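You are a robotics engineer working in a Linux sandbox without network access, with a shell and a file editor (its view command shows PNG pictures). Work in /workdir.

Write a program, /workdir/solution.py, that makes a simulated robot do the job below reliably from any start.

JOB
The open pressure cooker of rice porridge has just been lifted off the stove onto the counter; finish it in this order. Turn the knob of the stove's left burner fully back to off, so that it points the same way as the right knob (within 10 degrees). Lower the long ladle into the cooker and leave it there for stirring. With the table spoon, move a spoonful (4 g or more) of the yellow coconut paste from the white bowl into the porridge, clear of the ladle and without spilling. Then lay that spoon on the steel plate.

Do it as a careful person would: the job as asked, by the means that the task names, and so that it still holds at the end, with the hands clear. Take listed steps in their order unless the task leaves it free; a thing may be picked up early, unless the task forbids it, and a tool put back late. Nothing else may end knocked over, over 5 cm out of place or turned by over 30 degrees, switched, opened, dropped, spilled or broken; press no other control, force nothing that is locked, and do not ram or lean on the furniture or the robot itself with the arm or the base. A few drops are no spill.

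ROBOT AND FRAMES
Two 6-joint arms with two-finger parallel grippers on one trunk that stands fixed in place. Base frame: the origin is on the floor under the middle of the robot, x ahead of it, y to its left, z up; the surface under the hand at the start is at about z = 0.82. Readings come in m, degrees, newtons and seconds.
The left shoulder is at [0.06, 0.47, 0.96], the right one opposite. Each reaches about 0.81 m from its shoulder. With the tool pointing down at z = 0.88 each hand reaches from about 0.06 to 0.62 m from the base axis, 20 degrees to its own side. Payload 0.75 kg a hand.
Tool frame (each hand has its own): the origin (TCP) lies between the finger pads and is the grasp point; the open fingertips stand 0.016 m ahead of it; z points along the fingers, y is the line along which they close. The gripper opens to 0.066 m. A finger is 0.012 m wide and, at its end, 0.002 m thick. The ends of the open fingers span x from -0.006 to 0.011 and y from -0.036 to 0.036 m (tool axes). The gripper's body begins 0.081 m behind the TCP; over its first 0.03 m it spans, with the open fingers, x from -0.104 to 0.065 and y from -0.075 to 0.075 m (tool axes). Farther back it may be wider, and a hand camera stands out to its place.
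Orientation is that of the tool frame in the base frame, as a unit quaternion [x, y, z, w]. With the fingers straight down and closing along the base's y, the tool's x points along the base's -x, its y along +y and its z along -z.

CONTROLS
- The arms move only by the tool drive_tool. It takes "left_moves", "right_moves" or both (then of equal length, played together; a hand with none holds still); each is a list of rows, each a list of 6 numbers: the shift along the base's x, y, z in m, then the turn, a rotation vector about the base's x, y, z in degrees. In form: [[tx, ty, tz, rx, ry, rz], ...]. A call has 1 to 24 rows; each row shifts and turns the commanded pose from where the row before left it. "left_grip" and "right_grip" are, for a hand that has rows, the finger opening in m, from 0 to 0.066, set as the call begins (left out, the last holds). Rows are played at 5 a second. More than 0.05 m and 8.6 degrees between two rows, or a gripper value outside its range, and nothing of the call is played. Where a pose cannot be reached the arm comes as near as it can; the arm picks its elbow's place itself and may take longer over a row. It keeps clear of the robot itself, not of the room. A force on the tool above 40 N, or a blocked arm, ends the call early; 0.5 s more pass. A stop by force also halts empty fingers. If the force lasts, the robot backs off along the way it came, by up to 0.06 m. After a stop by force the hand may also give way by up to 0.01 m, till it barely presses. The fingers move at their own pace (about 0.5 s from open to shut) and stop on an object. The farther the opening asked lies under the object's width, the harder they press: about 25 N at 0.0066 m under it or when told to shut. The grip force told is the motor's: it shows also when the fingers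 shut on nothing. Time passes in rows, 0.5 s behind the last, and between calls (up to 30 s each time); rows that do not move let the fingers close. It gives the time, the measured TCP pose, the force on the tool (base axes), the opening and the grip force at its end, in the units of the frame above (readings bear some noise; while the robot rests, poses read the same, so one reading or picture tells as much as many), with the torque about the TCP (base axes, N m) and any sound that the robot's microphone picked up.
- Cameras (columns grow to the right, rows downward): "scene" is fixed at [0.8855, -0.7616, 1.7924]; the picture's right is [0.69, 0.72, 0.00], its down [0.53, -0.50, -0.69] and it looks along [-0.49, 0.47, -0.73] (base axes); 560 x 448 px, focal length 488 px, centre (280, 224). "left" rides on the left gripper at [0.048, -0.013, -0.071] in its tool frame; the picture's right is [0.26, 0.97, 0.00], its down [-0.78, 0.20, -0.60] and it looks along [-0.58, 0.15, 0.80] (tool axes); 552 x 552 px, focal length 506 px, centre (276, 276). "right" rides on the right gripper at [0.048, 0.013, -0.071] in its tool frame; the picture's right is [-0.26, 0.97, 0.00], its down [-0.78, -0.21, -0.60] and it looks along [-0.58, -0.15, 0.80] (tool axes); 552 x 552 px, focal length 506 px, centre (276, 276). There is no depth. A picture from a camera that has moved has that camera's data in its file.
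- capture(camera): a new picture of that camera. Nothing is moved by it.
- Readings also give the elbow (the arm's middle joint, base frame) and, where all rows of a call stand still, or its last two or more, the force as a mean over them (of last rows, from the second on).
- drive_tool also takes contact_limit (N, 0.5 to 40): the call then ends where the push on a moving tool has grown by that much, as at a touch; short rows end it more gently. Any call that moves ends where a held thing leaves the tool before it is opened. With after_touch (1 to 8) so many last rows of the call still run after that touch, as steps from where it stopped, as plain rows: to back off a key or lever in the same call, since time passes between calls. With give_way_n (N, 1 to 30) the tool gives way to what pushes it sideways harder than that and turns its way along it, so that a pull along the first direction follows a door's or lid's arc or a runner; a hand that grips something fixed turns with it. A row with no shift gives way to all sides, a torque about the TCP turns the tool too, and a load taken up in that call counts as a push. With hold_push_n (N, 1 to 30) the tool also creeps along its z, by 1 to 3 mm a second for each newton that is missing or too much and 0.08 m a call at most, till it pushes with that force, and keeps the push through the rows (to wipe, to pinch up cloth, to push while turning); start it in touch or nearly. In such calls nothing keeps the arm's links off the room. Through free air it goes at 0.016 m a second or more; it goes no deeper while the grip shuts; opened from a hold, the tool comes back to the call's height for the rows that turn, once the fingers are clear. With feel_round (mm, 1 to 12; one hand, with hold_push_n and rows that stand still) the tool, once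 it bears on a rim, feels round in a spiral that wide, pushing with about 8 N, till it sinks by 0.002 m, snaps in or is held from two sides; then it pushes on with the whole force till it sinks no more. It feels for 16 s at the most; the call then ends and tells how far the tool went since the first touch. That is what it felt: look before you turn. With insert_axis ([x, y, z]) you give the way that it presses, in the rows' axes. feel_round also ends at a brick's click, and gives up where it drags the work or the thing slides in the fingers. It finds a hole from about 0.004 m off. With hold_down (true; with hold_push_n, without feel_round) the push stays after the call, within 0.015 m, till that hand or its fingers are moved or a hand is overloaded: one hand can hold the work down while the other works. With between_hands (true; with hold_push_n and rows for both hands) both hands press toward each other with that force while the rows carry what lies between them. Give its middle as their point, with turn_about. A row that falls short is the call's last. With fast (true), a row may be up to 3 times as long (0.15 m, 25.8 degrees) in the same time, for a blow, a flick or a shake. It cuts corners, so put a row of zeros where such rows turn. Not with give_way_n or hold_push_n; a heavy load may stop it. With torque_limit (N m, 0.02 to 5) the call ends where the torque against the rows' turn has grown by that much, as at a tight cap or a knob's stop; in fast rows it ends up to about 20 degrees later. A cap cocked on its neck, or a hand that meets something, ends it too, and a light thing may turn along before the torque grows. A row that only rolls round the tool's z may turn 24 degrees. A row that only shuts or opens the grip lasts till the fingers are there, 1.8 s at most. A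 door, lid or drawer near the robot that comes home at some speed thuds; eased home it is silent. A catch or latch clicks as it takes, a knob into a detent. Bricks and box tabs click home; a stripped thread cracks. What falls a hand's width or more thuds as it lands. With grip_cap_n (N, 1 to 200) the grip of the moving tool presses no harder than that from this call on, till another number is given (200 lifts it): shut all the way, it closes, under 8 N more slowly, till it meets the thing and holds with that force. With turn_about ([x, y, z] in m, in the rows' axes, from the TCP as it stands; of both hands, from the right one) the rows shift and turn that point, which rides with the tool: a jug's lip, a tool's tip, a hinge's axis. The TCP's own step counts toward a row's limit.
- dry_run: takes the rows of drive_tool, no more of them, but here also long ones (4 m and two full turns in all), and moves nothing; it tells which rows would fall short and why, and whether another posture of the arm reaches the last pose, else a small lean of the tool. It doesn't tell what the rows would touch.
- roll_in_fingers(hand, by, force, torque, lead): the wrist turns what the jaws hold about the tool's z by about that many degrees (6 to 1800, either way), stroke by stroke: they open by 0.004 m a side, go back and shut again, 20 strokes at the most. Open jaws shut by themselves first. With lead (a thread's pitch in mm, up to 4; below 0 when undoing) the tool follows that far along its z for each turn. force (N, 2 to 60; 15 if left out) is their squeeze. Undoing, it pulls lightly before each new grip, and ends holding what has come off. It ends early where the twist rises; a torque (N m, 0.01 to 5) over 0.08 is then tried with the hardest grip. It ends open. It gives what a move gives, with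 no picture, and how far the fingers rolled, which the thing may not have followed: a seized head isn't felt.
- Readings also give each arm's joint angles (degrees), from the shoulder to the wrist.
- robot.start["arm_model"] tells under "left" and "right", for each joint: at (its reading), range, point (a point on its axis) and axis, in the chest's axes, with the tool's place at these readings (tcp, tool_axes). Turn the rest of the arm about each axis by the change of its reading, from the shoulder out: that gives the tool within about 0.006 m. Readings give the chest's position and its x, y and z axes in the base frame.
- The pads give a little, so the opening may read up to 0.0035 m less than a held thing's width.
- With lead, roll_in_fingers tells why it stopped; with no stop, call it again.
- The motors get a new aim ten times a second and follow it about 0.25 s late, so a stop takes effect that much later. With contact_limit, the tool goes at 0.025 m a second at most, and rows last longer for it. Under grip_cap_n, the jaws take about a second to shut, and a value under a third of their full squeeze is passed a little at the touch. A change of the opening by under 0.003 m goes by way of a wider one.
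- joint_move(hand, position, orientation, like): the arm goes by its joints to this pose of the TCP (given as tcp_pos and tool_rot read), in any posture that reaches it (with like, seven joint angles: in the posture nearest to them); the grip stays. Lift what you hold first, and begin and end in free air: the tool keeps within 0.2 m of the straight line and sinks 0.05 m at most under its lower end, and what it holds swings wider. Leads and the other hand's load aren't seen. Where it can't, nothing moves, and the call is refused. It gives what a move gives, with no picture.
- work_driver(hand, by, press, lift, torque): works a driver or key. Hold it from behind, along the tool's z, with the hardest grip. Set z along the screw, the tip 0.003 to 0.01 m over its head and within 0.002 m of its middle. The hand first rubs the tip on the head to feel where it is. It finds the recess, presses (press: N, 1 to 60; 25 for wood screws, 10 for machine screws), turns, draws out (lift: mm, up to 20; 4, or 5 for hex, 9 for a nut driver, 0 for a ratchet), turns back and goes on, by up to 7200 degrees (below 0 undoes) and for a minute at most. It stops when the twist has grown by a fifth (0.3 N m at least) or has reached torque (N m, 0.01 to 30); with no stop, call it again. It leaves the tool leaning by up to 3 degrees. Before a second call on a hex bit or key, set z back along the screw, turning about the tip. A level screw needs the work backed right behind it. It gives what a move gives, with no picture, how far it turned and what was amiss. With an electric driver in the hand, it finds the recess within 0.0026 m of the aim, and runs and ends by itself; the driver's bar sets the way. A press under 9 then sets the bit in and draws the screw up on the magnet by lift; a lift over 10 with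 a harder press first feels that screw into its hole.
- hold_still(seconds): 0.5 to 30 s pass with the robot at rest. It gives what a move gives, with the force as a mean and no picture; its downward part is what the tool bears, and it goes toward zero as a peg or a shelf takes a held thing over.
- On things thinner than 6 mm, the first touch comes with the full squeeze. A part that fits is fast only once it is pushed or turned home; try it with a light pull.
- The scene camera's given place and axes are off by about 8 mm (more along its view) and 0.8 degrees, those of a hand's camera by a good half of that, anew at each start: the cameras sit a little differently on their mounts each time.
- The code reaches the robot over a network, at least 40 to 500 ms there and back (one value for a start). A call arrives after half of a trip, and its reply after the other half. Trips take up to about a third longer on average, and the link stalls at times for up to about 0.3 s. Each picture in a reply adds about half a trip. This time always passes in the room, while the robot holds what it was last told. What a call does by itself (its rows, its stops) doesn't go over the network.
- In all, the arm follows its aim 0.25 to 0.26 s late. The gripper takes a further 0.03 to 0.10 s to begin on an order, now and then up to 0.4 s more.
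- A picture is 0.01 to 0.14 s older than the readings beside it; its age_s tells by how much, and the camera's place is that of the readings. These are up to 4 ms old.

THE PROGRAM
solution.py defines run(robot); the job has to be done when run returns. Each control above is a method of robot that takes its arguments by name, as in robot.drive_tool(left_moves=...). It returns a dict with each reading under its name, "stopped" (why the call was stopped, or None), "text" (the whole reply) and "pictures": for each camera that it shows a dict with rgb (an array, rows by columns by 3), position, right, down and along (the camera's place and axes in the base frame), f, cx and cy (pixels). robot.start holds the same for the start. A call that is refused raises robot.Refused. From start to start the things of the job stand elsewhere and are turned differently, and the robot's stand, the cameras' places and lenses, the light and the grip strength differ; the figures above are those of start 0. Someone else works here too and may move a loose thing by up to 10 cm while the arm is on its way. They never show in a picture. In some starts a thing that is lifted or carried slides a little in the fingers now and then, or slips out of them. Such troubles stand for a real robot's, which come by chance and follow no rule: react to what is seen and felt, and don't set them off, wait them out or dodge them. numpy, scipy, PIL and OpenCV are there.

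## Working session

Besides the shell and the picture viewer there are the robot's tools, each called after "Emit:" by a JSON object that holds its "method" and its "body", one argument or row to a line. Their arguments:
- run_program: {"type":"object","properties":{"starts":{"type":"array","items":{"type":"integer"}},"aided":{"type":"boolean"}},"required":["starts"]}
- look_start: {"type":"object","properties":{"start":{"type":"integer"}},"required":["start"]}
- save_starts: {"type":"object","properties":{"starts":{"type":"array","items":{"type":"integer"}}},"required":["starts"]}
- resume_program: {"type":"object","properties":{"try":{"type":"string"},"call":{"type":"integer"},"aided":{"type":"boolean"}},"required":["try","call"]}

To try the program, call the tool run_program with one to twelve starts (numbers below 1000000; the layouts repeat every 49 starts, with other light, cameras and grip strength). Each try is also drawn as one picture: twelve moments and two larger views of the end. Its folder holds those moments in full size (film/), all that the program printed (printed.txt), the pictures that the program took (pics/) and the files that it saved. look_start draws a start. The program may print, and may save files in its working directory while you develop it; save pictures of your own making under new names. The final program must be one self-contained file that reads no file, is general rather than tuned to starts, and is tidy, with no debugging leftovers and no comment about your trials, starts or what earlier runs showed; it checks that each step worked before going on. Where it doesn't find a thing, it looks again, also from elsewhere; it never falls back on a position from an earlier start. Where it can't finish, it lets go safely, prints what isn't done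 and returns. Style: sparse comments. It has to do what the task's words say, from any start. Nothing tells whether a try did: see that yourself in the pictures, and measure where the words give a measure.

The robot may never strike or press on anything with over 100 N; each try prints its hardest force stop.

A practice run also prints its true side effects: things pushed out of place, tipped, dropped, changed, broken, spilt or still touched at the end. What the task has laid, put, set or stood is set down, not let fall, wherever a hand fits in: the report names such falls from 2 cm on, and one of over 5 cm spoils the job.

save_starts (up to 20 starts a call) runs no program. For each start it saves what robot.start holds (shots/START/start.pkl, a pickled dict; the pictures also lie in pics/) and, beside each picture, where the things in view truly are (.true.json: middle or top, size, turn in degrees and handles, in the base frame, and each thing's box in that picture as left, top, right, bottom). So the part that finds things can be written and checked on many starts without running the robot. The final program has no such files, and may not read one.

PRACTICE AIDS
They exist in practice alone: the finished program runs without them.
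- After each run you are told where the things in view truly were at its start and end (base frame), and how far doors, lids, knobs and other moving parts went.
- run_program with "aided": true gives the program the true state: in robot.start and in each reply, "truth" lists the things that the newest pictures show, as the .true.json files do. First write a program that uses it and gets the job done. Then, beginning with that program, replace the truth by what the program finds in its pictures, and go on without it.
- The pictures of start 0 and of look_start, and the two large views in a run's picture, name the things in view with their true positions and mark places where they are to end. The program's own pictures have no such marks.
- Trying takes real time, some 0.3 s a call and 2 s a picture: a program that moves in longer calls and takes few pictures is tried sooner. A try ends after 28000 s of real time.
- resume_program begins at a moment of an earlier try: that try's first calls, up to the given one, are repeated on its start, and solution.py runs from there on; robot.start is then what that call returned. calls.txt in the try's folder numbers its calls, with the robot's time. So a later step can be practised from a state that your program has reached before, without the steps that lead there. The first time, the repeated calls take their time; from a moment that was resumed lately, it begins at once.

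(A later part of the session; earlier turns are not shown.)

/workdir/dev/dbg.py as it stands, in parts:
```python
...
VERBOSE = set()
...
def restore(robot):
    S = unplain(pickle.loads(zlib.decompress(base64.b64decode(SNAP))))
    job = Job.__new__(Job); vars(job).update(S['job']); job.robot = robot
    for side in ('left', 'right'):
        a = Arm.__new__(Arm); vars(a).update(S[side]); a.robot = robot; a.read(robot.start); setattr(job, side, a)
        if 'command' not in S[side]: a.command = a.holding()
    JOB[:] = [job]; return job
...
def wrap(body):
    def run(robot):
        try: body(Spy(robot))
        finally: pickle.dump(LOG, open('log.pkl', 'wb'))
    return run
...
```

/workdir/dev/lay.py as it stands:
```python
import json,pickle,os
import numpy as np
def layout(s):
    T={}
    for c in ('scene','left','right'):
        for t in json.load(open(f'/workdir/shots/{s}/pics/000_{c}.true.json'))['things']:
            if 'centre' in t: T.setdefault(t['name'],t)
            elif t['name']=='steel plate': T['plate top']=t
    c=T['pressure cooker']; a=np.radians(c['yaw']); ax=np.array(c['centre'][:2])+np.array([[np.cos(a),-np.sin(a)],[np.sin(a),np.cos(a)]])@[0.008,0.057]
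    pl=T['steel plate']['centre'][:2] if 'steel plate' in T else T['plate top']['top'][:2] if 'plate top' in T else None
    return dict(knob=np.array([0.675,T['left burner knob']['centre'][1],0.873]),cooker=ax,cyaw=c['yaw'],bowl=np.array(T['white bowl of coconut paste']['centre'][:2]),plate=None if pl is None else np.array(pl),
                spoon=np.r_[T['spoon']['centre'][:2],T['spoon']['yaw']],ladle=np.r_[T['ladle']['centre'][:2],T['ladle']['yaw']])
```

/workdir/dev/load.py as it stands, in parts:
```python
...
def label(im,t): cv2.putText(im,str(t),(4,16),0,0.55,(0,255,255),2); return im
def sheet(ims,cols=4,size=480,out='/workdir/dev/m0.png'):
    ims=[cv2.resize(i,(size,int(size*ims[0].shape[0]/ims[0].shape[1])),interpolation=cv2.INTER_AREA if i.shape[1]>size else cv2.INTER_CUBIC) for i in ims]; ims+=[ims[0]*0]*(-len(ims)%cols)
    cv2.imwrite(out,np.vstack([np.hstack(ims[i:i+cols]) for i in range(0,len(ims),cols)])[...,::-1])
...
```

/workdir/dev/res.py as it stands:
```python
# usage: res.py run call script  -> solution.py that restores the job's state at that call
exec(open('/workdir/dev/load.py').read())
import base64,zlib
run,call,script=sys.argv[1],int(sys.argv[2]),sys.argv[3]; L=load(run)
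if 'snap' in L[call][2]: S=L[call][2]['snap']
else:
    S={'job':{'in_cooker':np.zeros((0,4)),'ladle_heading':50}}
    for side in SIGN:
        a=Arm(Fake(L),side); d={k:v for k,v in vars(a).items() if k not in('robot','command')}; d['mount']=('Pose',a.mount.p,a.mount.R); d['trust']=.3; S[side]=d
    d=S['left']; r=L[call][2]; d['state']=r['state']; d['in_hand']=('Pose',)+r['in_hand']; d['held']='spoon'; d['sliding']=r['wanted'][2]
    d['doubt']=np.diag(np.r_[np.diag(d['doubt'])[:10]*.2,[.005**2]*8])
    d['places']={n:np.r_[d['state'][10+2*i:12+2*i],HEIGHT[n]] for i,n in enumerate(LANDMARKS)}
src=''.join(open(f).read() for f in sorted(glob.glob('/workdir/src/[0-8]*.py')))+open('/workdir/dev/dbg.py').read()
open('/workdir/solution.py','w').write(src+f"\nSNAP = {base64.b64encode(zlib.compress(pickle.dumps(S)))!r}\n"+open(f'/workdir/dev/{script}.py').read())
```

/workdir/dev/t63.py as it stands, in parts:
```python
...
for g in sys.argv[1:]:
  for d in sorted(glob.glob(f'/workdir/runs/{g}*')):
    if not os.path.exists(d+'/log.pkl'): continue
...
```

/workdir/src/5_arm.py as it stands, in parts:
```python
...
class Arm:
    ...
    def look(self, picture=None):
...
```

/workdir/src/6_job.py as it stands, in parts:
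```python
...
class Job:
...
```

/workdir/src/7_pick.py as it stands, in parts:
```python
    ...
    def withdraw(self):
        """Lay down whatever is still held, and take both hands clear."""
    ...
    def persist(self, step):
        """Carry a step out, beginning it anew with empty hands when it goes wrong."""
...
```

```bash
cd /workdir; cat > dev/t64.py <<'EOF'
# t64.py prefix: for clean runs, loaded spoon / cooker after tipping / end scene
import sys,glob,cv2,os,numpy as np
rows=[]
for g in sys.argv[1:]:
  for d in sorted(glob.glob(f'/workdir/runs/{g}*')):
    R=sorted(glob.glob(d+'/pics/*_right.png')); end=cv2.imread(sorted(glob.glob(d+'/film/*.png'))[-1])
    a=cv2.imread(R[-3])[::-1,::-1]; b=cv2.imread(R[-1])[::-1,::-1]
    a=cv2.resize(a[136:416,136:416],(150,150),interpolation=cv2.INTER_AREA); b=cv2.resize(b[126:426,126:426],(150,150),interpolation=cv2.INTER_AREA)
    e=cv2.resize(end[70:330,260:570],(180,150),interpolation=cv2.INTER_AREA)
    im=np.hstack([a,b,e]).copy(); cv2.putText(im,d.split('start')[-1],(2,14),0,.55,(255,255,0),2); rows.append(im)
while len(rows)%3: rows.append(0*rows[0])
cv2.imwrite('/workdir/dev/m0.png',np.vstack([np.hstack(rows[i:i+3]) for i in range(0,len(rows),3)]))
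EOF
python3 dev/t64.py 061 064
```

```text
(no output)
```

View /workdir/dev/m0.png

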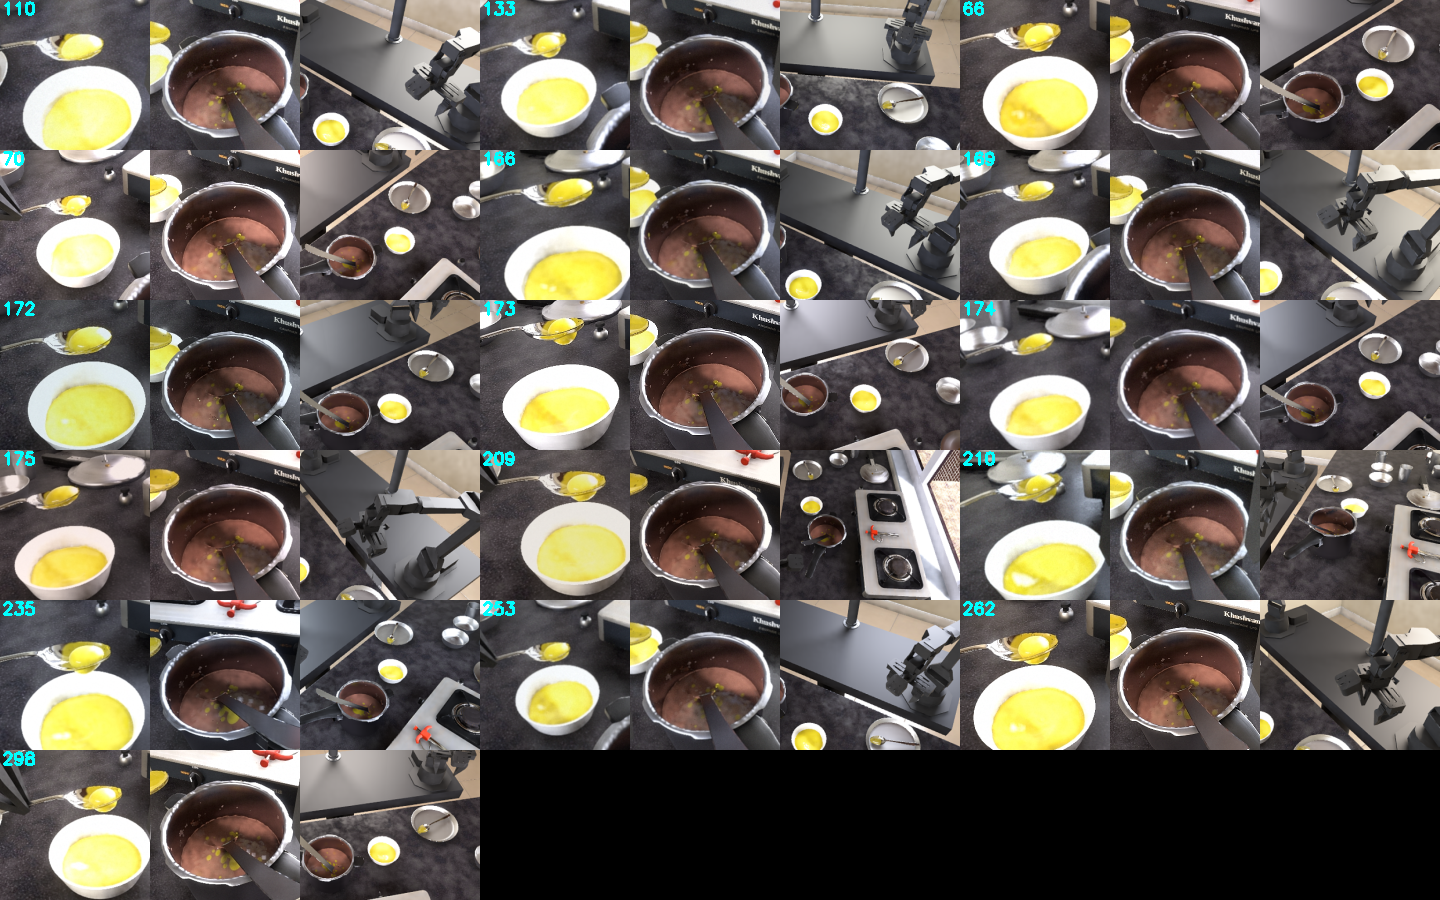

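```bash
cd /workdir; cat runs/059_start17/printed.txt; cat > dev/x13.py <<'EOF'
VERBOSE.add('sight')
_shift = Job.shift
def shift(self, arm, name, thing):
    print(' shift', len(LOG) - 1); r = _shift(self, arm, name, thing); print(' shifted', len(LOG) - 1, r and (r.p, r.heading), TRUE['spoon']['centre'], TRUE['spoon']['yaw']); return r
Job.shift = shift
def body(robot):
    job = restore(robot); job.lay_at = {'left': [], 'right': []}; job.left.as_taken = job.right.as_taken = None
    job.ladle_lay = 'ladle'; job.left.look(); job.right.look(); robot.capture(camera='scene')
    try:
        for step in (job.add_paste, job.lay_spoon): job.persist(step)
    except Trouble as e: print('TROUBLE', e)
    job.withdraw()
run = wrap(body)
EOF
python3 dev/res.py 059_start17 56 x13
```

```text
 MOVED spoon #54 [ 32. -50.   0.]
 MOVED spoon #55 [ 19. -30.   0.]
 spoon #55 None
 MOVED spoon #56 [  7. -10.   0.]
Trying again: the spoon lies where the hand cannot get at it.
Trying again: the spoon lies where the hand cannot get at it.
Trying again: the spoon lies where the hand cannot get at it.
TROUBLE the spoon lies where the hand cannot get at it 85 ['add_paste', 'pick_up', 'shift']
[15, 42]
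```

Emit:
{"method": "resume_program", "body": {
  "try": "059_start17",
  "call": 56,
  "aided": true
}}

```text
start 17: the program ran to its end; ended at 206 s after 67 calls; force stops 2, the hardest at 40 N; side effects: none; picture: runs/065_start17/film.png
truly, at the start (base frame, m): left burner knob middle [0.666, -0.03, 0.873], turned to 90.0 degrees (shut 0.0, open 180.0); ladle middle [0.298, -0.447, 0.825], turned -89.0 degrees; pressure cooker middle [0.432, -0.227, 0.89], turned 0.0 degrees; spoon middle [0.312, 0.061, 0.829], turned 22.0 degrees; white bowl of coconut paste middle [0.496, 0.071, 0.85], turned -10.0 degrees; steel plate top [0.378, 0.302, 0.821], turned -11.0 degrees; steel plate middle [0.378, 0.302, 0.83], turned -11.0 degrees
truly, at the end (base frame, m): left burner knob middle [0.666, -0.03, 0.873], turned to -0.0 degrees (shut 0.0, open 180.0); ladle middle [0.404, -0.211, 0.927], turned -131.0 degrees; pressure cooker middle [0.432, -0.227, 0.89], turned 0.0 degrees; spoon middle [0.38, 0.304, 0.836], turned -70.0 degrees; white bowl of coconut paste middle [0.497, 0.07, 0.85], turned -10.0 degrees; steel plate top [0.378, 0.302, 0.821], turned -11.0 degrees; steel plate middle [0.378, 0.302, 0.83], turned -11.0 degrees; steel bowl middle [0.585, 0.46, 0.845], turned -90.0 degrees; right burner knob middle [0.666, -0.341, 0.873], turned to 0.0 degrees (shut 0.0, open 180.0)
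truly, parts that move: left burner knob turns from 0 (shut) to 180 (open) degrees: 90 at the start, -0 to 90 on the way, -0 at the end; lighter button slides from 0 (shut) to 14 (open) mm: -0 at the start, -0 to -0 on the way, -0 at the end; right burner knob turns from 0 (shut) to 180 (open) degrees: 0 at the start, 0 to 0 on the way, 0 at the end
 spoon #11 [-5.  -7.8  0.3] -0.5 s0.86/0.71
 shift 11
 spoon #13 [-6.1 -5.9 -1.9] -0.2 s0.76/0.68
 spoon #16 [-5.4 -6.5 -1.5] 0.0 s0.76/0.66
 hold spoon #20 [ 9  1  0  6 72]
 hold spoon #21 [-5  2 -1  6 70]
 shifted 25 (array([0.3, 0.1, 0.8]), np.float64(-95.0)) [0.267, 0.106, 0.829] -93.0
 spoon #27 [-3.2 -5.8  0.8] -0.4 s0.96/0.89
 spoon #30 [-2.2 -5.6 -2.8] -0.9 s0.63/0.52
 hold spoon #41 [-5  8  1 -1 74]
 g 5.1 #45
 tip r 58 off ladle 57 z 39
 fl 504 #55
 fl 422 #65
```

```bash
cd /workdir; cat src/*.py > solution.py; cmp solution.py dev/clean_061.py && echo same
```

```text
same
```

Emit:
{"method": "run_program", "body": {
  "starts": [40,41,42,43,44,45,46,47,48,1021]
}}

```text
start 40: the program ran to its end; ended at 140 s after 84 calls; force stops 0; side effects: none; picture: runs/066_start40/film.png
truly, at the start (base frame, m): left burner knob middle [0.666, 0.02, 0.873], turned to 90.0 degrees (shut 0.0, open 180.0); ladle middle [0.298, -0.397, 0.825], turned -89.0 degrees; pressure cooker middle [0.432, -0.177, 0.89], turned 0.0 degrees; spoon middle [0.303, 0.116, 0.829], turned 47.0 degrees; white bowl of coconut paste middle [0.466, 0.181, 0.85], turned -89.0 degrees; steel plate top [0.334, 0.417, 0.821], turned -139.0 degrees; steel plate middle [0.334, 0.417, 0.83], turned -139.0 degrees
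truly, at the end (base frame, m): left burner knob middle [0.666, 0.02, 0.873], turned to 1.6 degrees (shut 0.0, open 180.0); ladle middle [0.4, -0.161, 0.928], turned -132.0 degrees; pressure cooker middle [0.432, -0.177, 0.89], turned 0.0 degrees; spoon middle [0.33, 0.416, 0.837], turned -71.0 degrees; white bowl of coconut paste middle [0.467, 0.179, 0.85], turned -89.0 degrees; steel plate top [0.334, 0.417, 0.821], turned -139.0 degrees; steel plate middle [0.334, 0.417, 0.83], turned -139.0 degrees; steel bowl middle [0.585, 0.51, 0.845], turned -90.0 degrees; right burner knob middle [0.666, -0.291, 0.873], turned to 0.0 degrees (shut 0.0, open 180.0)
truly, parts that move: left burner knob turns from 0 (shut) to 180 (open) degrees: 90 at the start, 1.6 to 90 on the way, 1.6 at the end; lighter button slides from 0 (shut) to 14 (open) mm: -0 at the start, -0 to -0 on the way, -0 at the end; right burner knob turns from 0 (shut) to 180 (open) degrees: 0 at the start, 0 to 0 on the way, 0 at the end; right pot cupboard door turns from 0 (shut) to 108 (open) degrees: 0 at the start, 0 to 0 on the way, 0 at the end

start 41: the program ran to its end; ended at 78 s after 45 calls; force stops 0; side effects: none; picture: runs/066_start41/film.png
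truly, at the start (base frame, m): left burner knob middle [0.666, 0.07, 0.873], turned to 90.0 degrees (shut 0.0, open 180.0); ladle middle [0.298, -0.347, 0.825], turned -89.0 degrees; pressure cooker middle [0.461, -0.062, 0.89], turned -90.0 degrees; spoon middle [0.25, 0.154, 0.829], turned -94.0 degrees; white bowl of coconut paste middle [0.468, 0.146, 0.85], turned 91.0 degrees; steel plate top [0.323, 0.405, 0.821], turned 22.0 degrees; steel plate middle [0.323, 0.405, 0.83], turned 22.0 degrees
truly, at the end (base frame, m): left burner knob middle [0.666, 0.07, 0.873], turned to -0.0 degrees (shut 0.0, open 180.0); ladle middle [0.298, -0.347, 0.825], turned -89.0 degrees; pressure cooker middle [0.461, -0.062, 0.89], turned -90.0 degrees; spoon middle [0.25, 0.154, 0.829], turned -94.0 degrees; white bowl of coconut paste middle [0.468, 0.146, 0.85], turned 91.0 degrees; steel plate top [0.323, 0.405, 0.821], turned 22.0 degrees; steel plate middle [0.323, 0.405, 0.83], turned 22.0 degrees; steel bowl middle [0.585, 0.56, 0.845], turned -90.0 degrees
truly, parts that move: left burner knob turns from 0 (shut) to 180 (open) degrees: 90 at the start, -0 to 90 on the way, -0 at the end; lighter button slides from 0 (shut) to 14 (open) mm: -0 at the start, -0 to -0 on the way, -0 at the end; right burner knob turns from 0 (shut) to 180 (open) degrees: 0 at the start, 0 to 0 on the way, 0 at the end
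Trying again: the ladle lies where no hand can get at it.
Trying again: the ladle lies where no hand can get at it.
Trying again: the ladle lies where no hand can get at it.
Trying again: the ladle lies where no hand can get at it.
Trying again: the ladle lies where no hand can get at it.
Stopped: the ladle lies where no hand can get at it. Not done: put the ladle in the cooker; add the paste to the porridge; lay the spoon on the plate.

start 42: the program ran to its end; ended at 148 s after 97 calls; force stops 0; side effects: none; picture: runs/066_start42/film.png
truly, at the start (base frame, m): left burner knob middle [0.666, 0.02, 0.873], turned to 90.0 degrees (shut 0.0, open 180.0); ladle middle [0.298, -0.397, 0.825], turned -89.0 degrees; pressure cooker middle [0.432, -0.177, 0.89], turned 0.0 degrees; spoon middle [0.293, 0.16, 0.829], turned 174.0 degrees; white bowl of coconut paste middle [0.498, 0.155, 0.85], turned 161.0 degrees; steel plate top [0.376, 0.368, 0.821], turned -7.0 degrees; steel plate middle [0.376, 0.368, 0.83], turned -7.0 degrees
truly, at the end (base frame, m): left burner knob middle [0.666, 0.02, 0.873], turned to -0.0 degrees (shut 0.0, open 180.0); ladle middle [0.399, -0.164, 0.93], turned -131.0 degrees; pressure cooker middle [0.432, -0.177, 0.89], turned 0.0 degrees; spoon middle [0.374, 0.367, 0.836], turned -69.0 degrees; white bowl of coconut paste middle [0.504, 0.151, 0.85], turned 161.0 degrees; steel plate top [0.376, 0.368, 0.821], turned -7.0 degrees; steel plate middle [0.376, 0.368, 0.83], turned -7.0 degrees; steel bowl middle [0.585, 0.51, 0.845], turned -90.0 degrees
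truly, parts that move: left burner knob turns from 0 (shut) to 180 (open) degrees: 90 at the start, -0 to 90 on the way, -0 at the end; lighter button slides from 0 (shut) to 14 (open) mm: -0 at the start, -0 to -0 on the way, -0 at the end; right burner knob turns from 0 (shut) to 180 (open) degrees: 0 at the start, 0 to 0 on the way, 0 at the end

start 43: the program ran to its end; ended at 191 s after 114 calls; force stops 1, the hardest at 40 N; side effects: none; picture: runs/066_start43/film.png
truly, at the start (base frame, m): left burner knob middle [0.666, 0.02, 0.873], turned to 90.0 degrees (shut 0.0, open 180.0); ladle middle [0.298, -0.397, 0.825], turned -89.0 degrees; pressure cooker middle [0.479, -0.223, 0.89], turned 1.0 degrees; spoon middle [0.302, 0.07, 0.829], turned -58.0 degrees; white bowl of coconut paste middle [0.491, 0.103, 0.85], turned -150.0 degrees; steel plate top [0.357, 0.368, 0.821], turned 132.0 degrees; steel plate middle [0.357, 0.368, 0.83], turned 132.0 degrees
truly, at the end (base frame, m): left burner knob middle [0.666, 0.019, 0.873], turned to -0.0 degrees (shut 0.0, open 180.0); ladle middle [0.447, -0.207, 0.928], turned -132.0 degrees; pressure cooker middle [0.479, -0.223, 0.89], turned 1.0 degrees; spoon middle [0.356, 0.374, 0.839], turned -71.0 degrees; white bowl of coconut paste middle [0.492, 0.102, 0.85], turned -150.0 degrees; steel plate top [0.357, 0.368, 0.821], turned 132.0 degrees; steel plate middle [0.357, 0.368, 0.83], turned 132.0 degrees; steel bowl middle [0.585, 0.51, 0.845], turned -90.0 degrees
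truly, parts that move: left burner knob turns from 0 (shut) to 180 (open) degrees: 90 at the start, -0 to 90 on the way, -0 at the end; lighter button slides from 0 (shut) to 14 (open) mm: -0 at the start, -0 to -0 on the way, -0 at the end; right burner knob turns from 0 (shut) to 180 (open) degrees: 0 at the start, 0 to 0 on the way, 0 at the end
Trying again: the spoon has slipped from the fingers.

start 44: the program ran to its end; ended at 194 s after 135 calls; force stops 9, the hardest at 64 N; side effects: none; picture: runs/066_start44/film.png
truly, at the start (base frame, m): left burner knob middle [0.666, 0.02, 0.873], turned to 90.0 degrees (shut 0.0, open 180.0); ladle middle [0.298, -0.397, 0.825], turned -89.0 degrees; pressure cooker middle [0.432, -0.177, 0.89], turned 0.0 degrees; spoon middle [0.256, 0.085, 0.829], turned -100.0 degrees; white bowl of coconut paste middle [0.445, 0.108, 0.85], turned 179.0 degrees; steel plate top [0.332, 0.339, 0.821], turned 93.0 degrees; steel tumbler middle [0.56, 0.78, 0.866], turned -90.0 degrees; steel bowl middle [0.58, 0.655, 0.845], turned -90.0 degrees; steel plate middle [0.332, 0.339, 0.83], turned 93.0 degrees
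truly, at the end (base frame, m): left burner knob middle [0.672, 0.018, 0.873], turned to 4.8 degrees (shut 0.0, open 180.0); ladle middle [0.407, -0.166, 0.928], turned -129.0 degrees; pressure cooker middle [0.432, -0.177, 0.89], turned 0.0 degrees; spoon middle [0.333, 0.339, 0.837], turned -69.0 degrees; white bowl of coconut paste middle [0.45, 0.103, 0.85], turned 179.0 degrees; steel plate top [0.334, 0.338, 0.821], turned 92.0 degrees; steel plate middle [0.334, 0.338, 0.83], turned 92.0 degrees
truly, parts that move: left burner knob turns from 0 (shut) to 180 (open) degrees: 90 at the start, 0 to 91.2 on the way, 4.8 at the end; lighter button slides from 0 (shut) to 14 (open) mm: -0 at the start, -0 to -0 on the way, -0 at the end; right burner knob turns from 0 (shut) to 180 (open) degrees: 0 at the start, 0 to 0 on the way, 0 at the end

start 45: the program ran to its end; ended at 9 s after 4 calls; force stops 0; side effects: none; picture: runs/066_start45/film.png
truly, at the start (base frame, m): left burner knob middle [0.716, -0.13, 0.873], turned to 90.0 degrees (shut 0.0, open 180.0); ladle middle [0.324, -0.294, 0.825], turned 93.0 degrees; pressure cooker middle [0.552, -0.317, 0.89], turned 3.0 degrees; spoon middle [0.351, -0.036, 0.829], turned -140.0 degrees; white bowl of coconut paste middle [0.548, -0.026, 0.85], turned -5.0 degrees; steel plate top [0.377, 0.18, 0.821], turned 179.0 degrees; steel plate middle [0.377, 0.18, 0.83], turned 179.0 degrees
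truly, at the end (base frame, m): left burner knob middle [0.716, -0.13, 0.873], turned to 90.0 degrees (shut 0.0, open 180.0); ladle middle [0.324, -0.294, 0.825], turned 93.0 degrees; pressure cooker middle [0.552, -0.317, 0.89], turned 3.0 degrees; spoon middle [0.351, -0.036, 0.829], turned -140.0 degrees; white bowl of coconut paste middle [0.548, -0.026, 0.85], turned -5.0 degrees; steel plate top [0.377, 0.18, 0.821], turned 179.0 degrees; steel plate middle [0.377, 0.18, 0.83], turned 179.0 degrees
truly, parts that move: left burner knob turns from 0 (shut) to 180 (open) degrees: 90 at the start, 90 to 90 on the way, 90 at the end; lighter button slides from 0 (shut) to 14 (open) mm: -0 at the start, -0 to -0 on the way, -0 at the end
Trying again: the knob is out of reach.
Trying again: the knob is not to be seen.
Trying again: the knob is not to be seen.
Trying again: the knob is not to be seen.
Trying again: the knob is not to be seen.
Stopped: the knob is not to be seen. Not done: turn the left burner off; put the ladle in the cooker; add the paste to the porridge; lay the spoon on the plate.

start 46: the program ran to its end; ended at 151 s after 86 calls; force stops 0; side effects: none; picture: runs/066_start46/film.png
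truly, at the start (base frame, m): left burner knob middle [0.666, 0.07, 0.873], turned to 90.0 degrees (shut 0.0, open 180.0); ladle middle [0.298, -0.347, 0.825], turned -89.0 degrees; pressure cooker middle [0.432, -0.127, 0.89], turned 0.0 degrees; spoon middle [0.289, 0.163, 0.829], turned -36.0 degrees; white bowl of coconut paste middle [0.461, 0.169, 0.85], turned 176.0 degrees; steel plate top [0.34, 0.405, 0.821], turned 175.0 degrees; steel plate middle [0.34, 0.405, 0.83], turned 175.0 degrees
truly, at the end (base frame, m): left burner knob middle [0.666, 0.07, 0.873], turned to -0.0 degrees (shut 0.0, open 180.0); ladle middle [0.404, -0.112, 0.927], turned -130.0 degrees; pressure cooker middle [0.432, -0.127, 0.89], turned 0.0 degrees; spoon middle [0.335, 0.403, 0.835], turned -68.0 degrees; white bowl of coconut paste middle [0.464, 0.166, 0.85], turned 176.0 degrees; steel plate top [0.34, 0.405, 0.821], turned 175.0 degrees; steel plate middle [0.34, 0.405, 0.83], turned 175.0 degrees; steel bowl middle [0.585, 0.56, 0.845], turned -90.0 degrees
truly, parts that move: left burner knob turns from 0 (shut) to 180 (open) degrees: 90 at the start, -0 to 90 on the way, -0 at the end; lighter button slides from 0 (shut) to 14 (open) mm: -0 at the start, -0 to -0 on the way, -0 at the end; right burner knob turns from 0 (shut) to 180 (open) degrees: 0 at the start, 0 to 0 on the way, 0 at the end; right pot cupboard door turns from 0 (shut) to 108 (open) degrees: 0 at the start, 0 to 0 on the way, 0 at the end; left pot cupboard door turns from 0 (shut) to 108 (open) degrees: 0 at the start, 0 to 0 on the way, 0 at the end

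start 47: the program ran to its end; ended at 161 s after 86 calls; force stops 0; side effects: none; picture: runs/066_start47/film.png
truly, at the start (base frame, m): left burner knob middle [0.666, 0.07, 0.873], turned to 90.0 degrees (shut 0.0, open 180.0); ladle middle [0.298, -0.347, 0.825], turned -89.0 degrees; pressure cooker middle [0.432, -0.127, 0.89], turned 0.0 degrees; spoon middle [0.326, 0.182, 0.829], turned -121.0 degrees; white bowl of coconut paste middle [0.481, 0.188, 0.85], turned 178.0 degrees; steel plate top [0.365, 0.447, 0.821], turned 152.0 degrees; steel plate middle [0.365, 0.447, 0.83], turned 152.0 degrees
truly, at the end (base frame, m): left burner knob middle [0.666, 0.07, 0.873], turned to -0.0 degrees (shut 0.0, open 180.0); ladle middle [0.4, -0.109, 0.927], turned -132.0 degrees; pressure cooker middle [0.432, -0.127, 0.89], turned 0.0 degrees; spoon middle [0.364, 0.448, 0.837], turned -69.0 degrees; white bowl of coconut paste middle [0.483, 0.187, 0.85], turned 178.0 degrees; steel plate top [0.365, 0.447, 0.821], turned 151.0 degrees; steel plate middle [0.365, 0.447, 0.83], turned 151.0 degrees; steel bowl middle [0.585, 0.56, 0.845], turned -90.0 degrees
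truly, parts that move: left burner knob turns from 0 (shut) to 180 (open) degrees: 90 at the start, -0 to 90 on the way, -0 at the end; lighter button slides from 0 (shut) to 14 (open) mm: -0 at the start, -0 to -0 on the way, -0 at the end; right burner knob turns from 0 (shut) to 180 (open) degrees: 0 at the start, 0 to 0 on the way, 0 at the end

start 48: the program ran to its end; ended at 141 s after 92 calls; force stops 0; side effects: none; picture: runs/066_start48/film.png
truly, at the start (base frame, m): left burner knob middle [0.666, 0.02, 0.873], turned to 90.0 degrees (shut 0.0, open 180.0); ladle middle [0.298, -0.397, 0.825], turned -89.0 degrees; pressure cooker middle [0.432, -0.177, 0.89], turned 0.0 degrees; spoon middle [0.268, -0.012, 0.829], turned -79.0 degrees; white bowl of coconut paste middle [0.488, 0.129, 0.85], turned 108.0 degrees; steel plate top [0.333, 0.356, 0.821], turned 12.0 degrees; steel tumbler middle [0.56, 0.78, 0.866], turned -90.0 degrees; steel bowl middle [0.58, 0.655, 0.845], turned -90.0 degrees; steel plate middle [0.333, 0.356, 0.83], turned 12.0 degrees
truly, at the end (base frame, m): left burner knob middle [0.666, 0.02, 0.873], turned to -0.0 degrees (shut 0.0, open 180.0); ladle middle [0.407, -0.166, 0.928], turned -129.0 degrees; pressure cooker middle [0.432, -0.177, 0.89], turned 0.0 degrees; spoon middle [0.33, 0.365, 0.839], turned -70.0 degrees; white bowl of coconut paste middle [0.489, 0.128, 0.85], turned 108.0 degrees; steel plate top [0.333, 0.356, 0.821], turned 12.0 degrees; steel plate middle [0.333, 0.356, 0.83], turned 12.0 degrees; steel bowl middle [0.585, 0.51, 0.845], turned -90.0 degrees
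truly, parts that move: left burner knob turns from 0 (shut) to 180 (open) degrees: 90 at the start, -0 to 90 on the way, -0 at the end; lighter button slides from 0 (shut) to 14 (open) mm: -0 at the start, -0 to -0 on the way, -0 at the end; right burner knob turns from 0 (shut) to 180 (open) degrees: 0 at the start, 0 to 0 on the way, 0 at the end

start 1021: the program ran to its end; ended at 85 s after 45 calls; force stops 0; side effects: none; picture: runs/066_start1021/film.png
truly, at the start (base frame, m): left burner knob middle [0.666, 0.07, 0.873], turned to 90.0 degrees (shut 0.0, open 180.0); ladle middle [0.298, -0.347, 0.825], turned -89.0 degrees; pressure cooker middle [0.461, -0.062, 0.89], turned -90.0 degrees; spoon middle [0.25, 0.154, 0.829], turned -94.0 degrees; white bowl of coconut paste middle [0.468, 0.146, 0.85], turned 91.0 degrees; steel plate top [0.323, 0.405, 0.821], turned 23.0 degrees; steel plate middle [0.323, 0.405, 0.83], turned 23.0 degrees
truly, at the end (base frame, m): left burner knob middle [0.666, 0.07, 0.873], turned to -0.0 degrees (shut 0.0, open 180.0); ladle middle [0.298, -0.347, 0.825], turned -89.0 degrees; pressure cooker middle [0.461, -0.062, 0.89], turned -90.0 degrees; spoon middle [0.25, 0.154, 0.829], turned -94.0 degrees; white bowl of coconut paste middle [0.468, 0.146, 0.85], turned 91.0 degrees; steel plate top [0.323, 0.405, 0.821], turned 23.0 degrees; steel plate middle [0.323, 0.405, 0.83], turned 23.0 degrees
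truly, parts that move: left burner knob turns from 0 (shut) to 180 (open) degrees: 90 at the start, -0 to 90 on the way, -0 at the end; lighter button slides from 0 (shut) to 14 (open) mm: -0 at the start, -0 to -0 on the way, -0 at the end; right burner knob turns from 0 (shut) to 180 (open) degrees: 0 at the start, 0 to 0 on the way, 0 at the end
Trying again: the ladle lies where no hand can get at it.
Trying again: the ladle lies where no hand can get at it.
Trying again: the ladle lies where no hand can get at it.
Trying again: the ladle lies where no hand can get at it.
Trying again: the ladle lies where no hand can get at it.
Stopped: the ladle lies where no hand can get at it. Not done: put the ladle in the cooker; add the paste to the porridge; lay the spoon on the plate.
```

View /workdir/runs/066_start41/film.png

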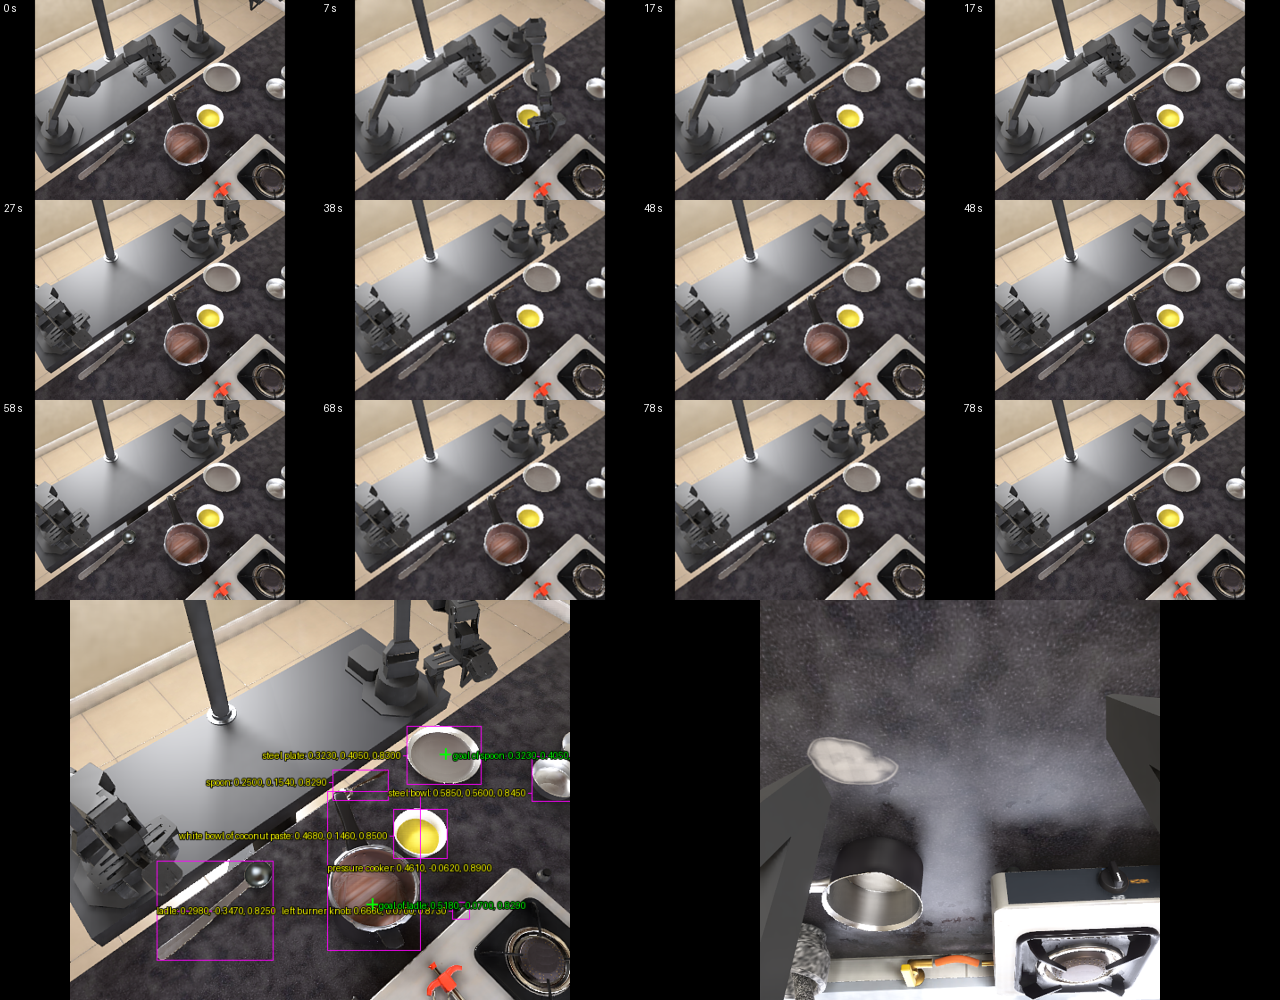

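View /workdir/runs/066_start45/film.png

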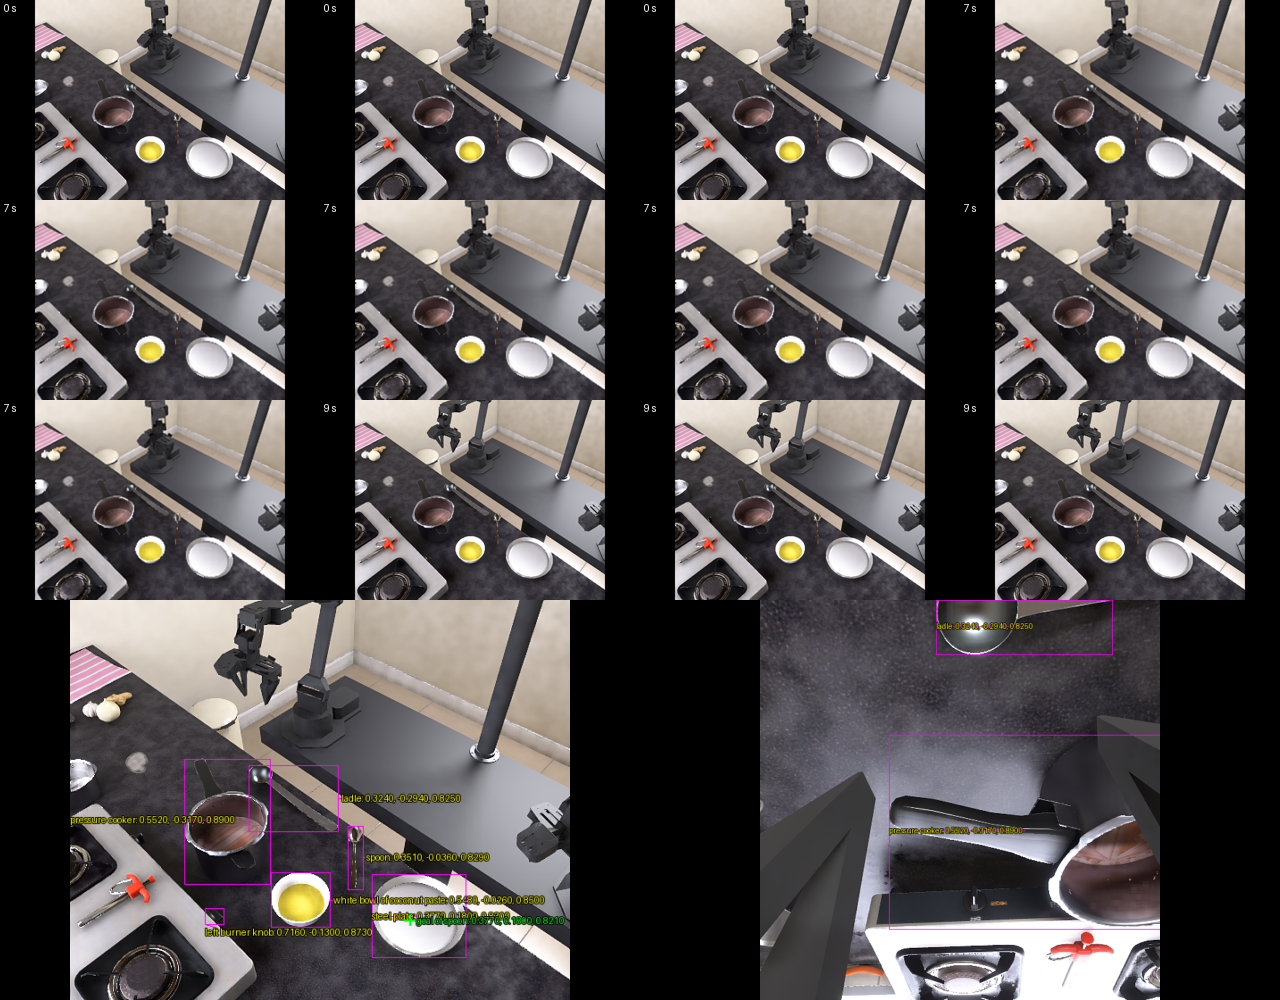

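Emit:
{"method": "save_starts", "body": {
  "starts": [40,41,42,43,44,45,46,47,48,94,143,90]
}}

```text
shots/40: start.pkl, pics/000_scene.true.json, pics/000_right.true.json, pics/000_left.true.json
shots/41: start.pkl, pics/000_scene.true.json, pics/000_right.true.json, pics/000_left.true.json
shots/42: start.pkl, pics/000_scene.true.json, pics/000_right.true.json, pics/000_left.true.json
shots/43: start.pkl, pics/000_scene.true.json, pics/000_right.true.json, pics/000_left.true.json
shots/44: start.pkl, pics/000_scene.true.json, pics/000_right.true.json, pics/000_left.true.json
shots/45: start.pkl, pics/000_scene.true.json, pics/000_right.true.json, pics/000_left.true.json
shots/46: start.pkl, pics/000_scene.true.json, pics/000_right.true.json, pics/000_left.true.json
shots/47: start.pkl, pics/000_scene.true.json, pics/000_right.true.json, pics/000_left.true.json
shots/48: start.pkl, pics/000_scene.true.json, pics/000_right.true.json, pics/000_left.true.json
shots/94: start.pkl, pics/000_scene.true.json, pics/000_right.true.json, pics/000_left.true.json
shots/143: start.pkl, pics/000_scene.true.json, pics/000_right.true.json, pics/000_left.true.json
shots/90: start.pkl, pics/000_scene.true.json, pics/000_right.true.json, pics/000_left.true.json
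```

```bash
cd /workdir; cat dev/mock.py; cat dev/load.py; ls shots | tr '\n' ' '
```

```text
exec(open('/workdir/dev/load.py').read())
S0=start(5)
find_mount=lambda pic,side,gap: MOUNT[side]
class Robot:
    Refused=ValueError
    def __init__(s,S): s.start=S; s.q={k:joints(S,k) for k in SIGN}; s.cmd={k:forward(k,s.q[k]) for k in SIGN}; s.gap={k:.066 for k in SIGN}; s.t=0; s.log=[]
    def drive_tool(s,**k):
        side='left' if 'left_moves' in k else 'right'; rows=k[side+'_moves']; s.t+=len(rows)*.2+.8
        if side+'_grip' in k:
            s.gap[side]=k[side+'_grip']
            if s.gap[side]==0:
                n='spoon' if side=='left' or W.get('now')=='spoon' else 'ladle'; s.gap[side]=2*np.interp((W[n].inverse@(s.cmd[side]@TIP))[0],*PROFILE[n].T[:2])
        stop=None; arm=getattr(W['job'],side)
        for r in rows:
            s.cmd[side]=s.cmd[side].nudged(np.array(r)*[1,1,1,DEG,DEG,DEG]); q=solve_joints(side,s.cmd[side])
            if q is None: print('   unreachable row'); continue
            s.q[side]=q
            if W.get('loaded') and side=='left': W['tilt']=max(W['tilt'],np.degrees(np.arccos((s.cmd[side]@arm.in_hand).R[2,2])))
        return {side+'_joint angles':np.insert(s.q[side]/DEG*SIGN[side],2,0),side+'_finger_gap':s.gap[side],'stopped':stop,side+'_force':[0,0,0]}
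trailing=lambda side,q,sl: np.zeros(6)
W={}
class V:
    def __init__(s,arm): s.pose=arm.tool@arm.mount
    def sees(s,p): c=s.pose.inverse@p; return c[2]>0 and abs(c[0]/c[2])<.4 and abs(c[1]/c[2])<.6
Arm.look=Arm.look_past=lambda self,pic=None: V(self)
def survey(self,view,*names):
    f={}
    for n in names:
        if n in W['places'] and view.sees(W['places'][n]):
            self.assume(n,W['places'][n],.005); f[n]=Pose(W['places'][n]); f[n].angle=W['angle']
    return f
Arm.survey=survey
def touch(self,goal,beyond=7): self.move(goal,step=.004)
Arm.touch=touch
def sight(self,arm,view,name,near=None):
    W['now']=name
    if name not in W: return None
    W[name].name,W[name].merit=name,1
    return W[name] if near or view.sees(W[name].p) else None
Job.sight=sight
_rel=Job.release
def release(self,arm): W[arm.held]=arm.tool@arm.in_hand; W['notes'].append('rel '+arm.held); _rel(self,arm)
Job.release=release
find_rim=lambda *a: None
def world(i,rng=None):
    l=layout(i); W.clear(); W.update(angle=90,tilt=0,notes=[])
    W['places']={'cooker':np.r_[l['cooker'],.96],'bowl':np.r_[l['bowl'],.879],'knob':l['knob'],'plate':np.r_[l['plate'],.84]}
    W['ladle']=lying(np.r_[l['ladle'][:2],COUNTER],l['ladle'][2]+180); W['spoon']=lying(np.r_[l['spoon'][:2],COUNTER],l['spoon'][2])
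    r=Robot(start(i)); job=Job(r); W['job']=job
    for a in (job.left,job.right):
        for n in ('cooker','bowl'): a.assume(n,W['places'][n],.01)
    job.left.assume('knob',l['knob'],.01)
    return r,job

Job.ladle_leans=lambda self: (self.park(self.right), self.find_vessel(self.left,'cooker',.38), self.find_vessel(self.right,'cooker',.38), setattr(self,'in_cooker',balls('ladle',W['ladle']-self.right.places['cooker'])+[0,0,0,.015]))
lump_grams=lambda *a: 7
flecks=lambda *a: 100
V.hide_hull=lambda *a: None
Job.oversee=lambda self,name,picture=None: True
_world=world
def world(i,rng=None):
    r,job=_world(i); T={t['name']:t for f in glob.glob(f'/workdir/shots/{i}/pics/*.true.json') for t in json.load(open(f)) if 'centre' in t} if isinstance(json.load(open(glob.glob(f'/workdir/shots/{i}/pics/*.true.json')[0])),list) else {t['name']:t for f in glob.glob(f'/workdir/shots/{i}/pics/*.true.json') for t in json.load(open(f))['things'] if 'centre' in t}
    job.left.handle=job.right.handle=T['pressure cooker']['yaw']-114; return r,job
_route=Arm.route
def route(self,goal):
    p=_route(self,goal)
    if p and self.held and self.tool.p[2]<.93:
        d=(forward(self.side,p[0]).p-self.tool.p)*1e3
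        if norm(d[:2])>2*abs(d[2]): W['notes'].append(f'out {d[:2].round()}')
    return p
Arm.route=route
import glob,sys,pickle,json,time
sys.path.insert(0,'/workdir/dev')
exec(compile(''.join(open(_f).read() for _f in sorted(glob.glob('/workdir/src/[0-8]*.py'))),'all','exec'))
from lay import layout
np.set_printoptions(precision=1,suppress=True,linewidth=190)
def start(i): return pickle.load(open(f'/workdir/shots/{i}/start.pkl','rb'))
def joints(r,side): return np.radians(np.delete(r[side+'_joint angles'],2))*SIGN[side]
def canvas(v,g=0.7): return np.ascontiguousarray((255*(v.rgb/255.)**g).astype(np.uint8))
def draw(im,v,shape,pose,col=(0,255,0),r=1):
    uv,n,seen=v.trace(shape,pose)
    for p,s in zip(uv,seen):
        if abs(p).max()<3000: cv2.circle(im,tuple(np.int32(p+.5).tolist()),r,col if s else (255,0,0),-1)
def label(im,t): cv2.putText(im,str(t),(4,16),0,0.55,(0,255,255),2); return im
def sheet(ims,cols=4,size=480,out='/workdir/dev/m0.png'):
    ims=[cv2.resize(i,(size,int(size*ims[0].shape[0]/ims[0].shape[1])),interpolation=cv2.INTER_AREA if i.shape[1]>size else cv2.INTER_CUBIC) for i in ims]; ims+=[ims[0]*0]*(-len(ims)%cols)
    cv2.imwrite(out,np.vstack([np.hstack(ims[i:i+cols]) for i in range(0,len(ims),cols)])[...,::-1])
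class Fake:
    def __init__(s,L): s.start=L[0][2]
def load(run):
    d=sorted(glob.glob(f'/workdir/runs/{run}*'),key=len)[0]; return pickle.load(open(d+'/log.pkl','rb'))
def views(run,side='left'):
    """(index, arm, picture, truth) for each capture of that side; the arm holds the latest readings."""
    L=load(run); arm=Arm(Fake(L),side); T={}
    for i,(n,k,r) in enumerate(L):
        for t in r.get('truth',[]):
            if 'centre' in t: T[t['name']]=t
        if side+'_finger_gap' in r: arm.read(r)
        if side in r.get('pictures',{}): yield i,arm,r['pictures'][side],dict(T)
def place(T,name):
    key={'bowl':'white bowl of coconut paste','plate':'steel plate','cooker':'pressure cooker','knob':'left burner knob'}.get(name,name)
    if key not in T: return np.full(3,np.nan)
    t=T[key]; c=np.array(t['centre'])
    if name=='cooker': c=c+rz(t['yaw']*DEG)@[0.008,0.057,0]
    if name=='knob': c[0]+=0.009
    if name in HEIGHT: c[2]=HEIGHT[name]
    return c
0 1 10 11 12 13 14 143 15 16 17 18 19 2 20 21 22 23 24 25 26 27 28 29 3 30 31 32 33 34 35 36 37 38 39 4 40 41 42 43 44 45 46 47 48 5 6 7 8 9 90 94 
```

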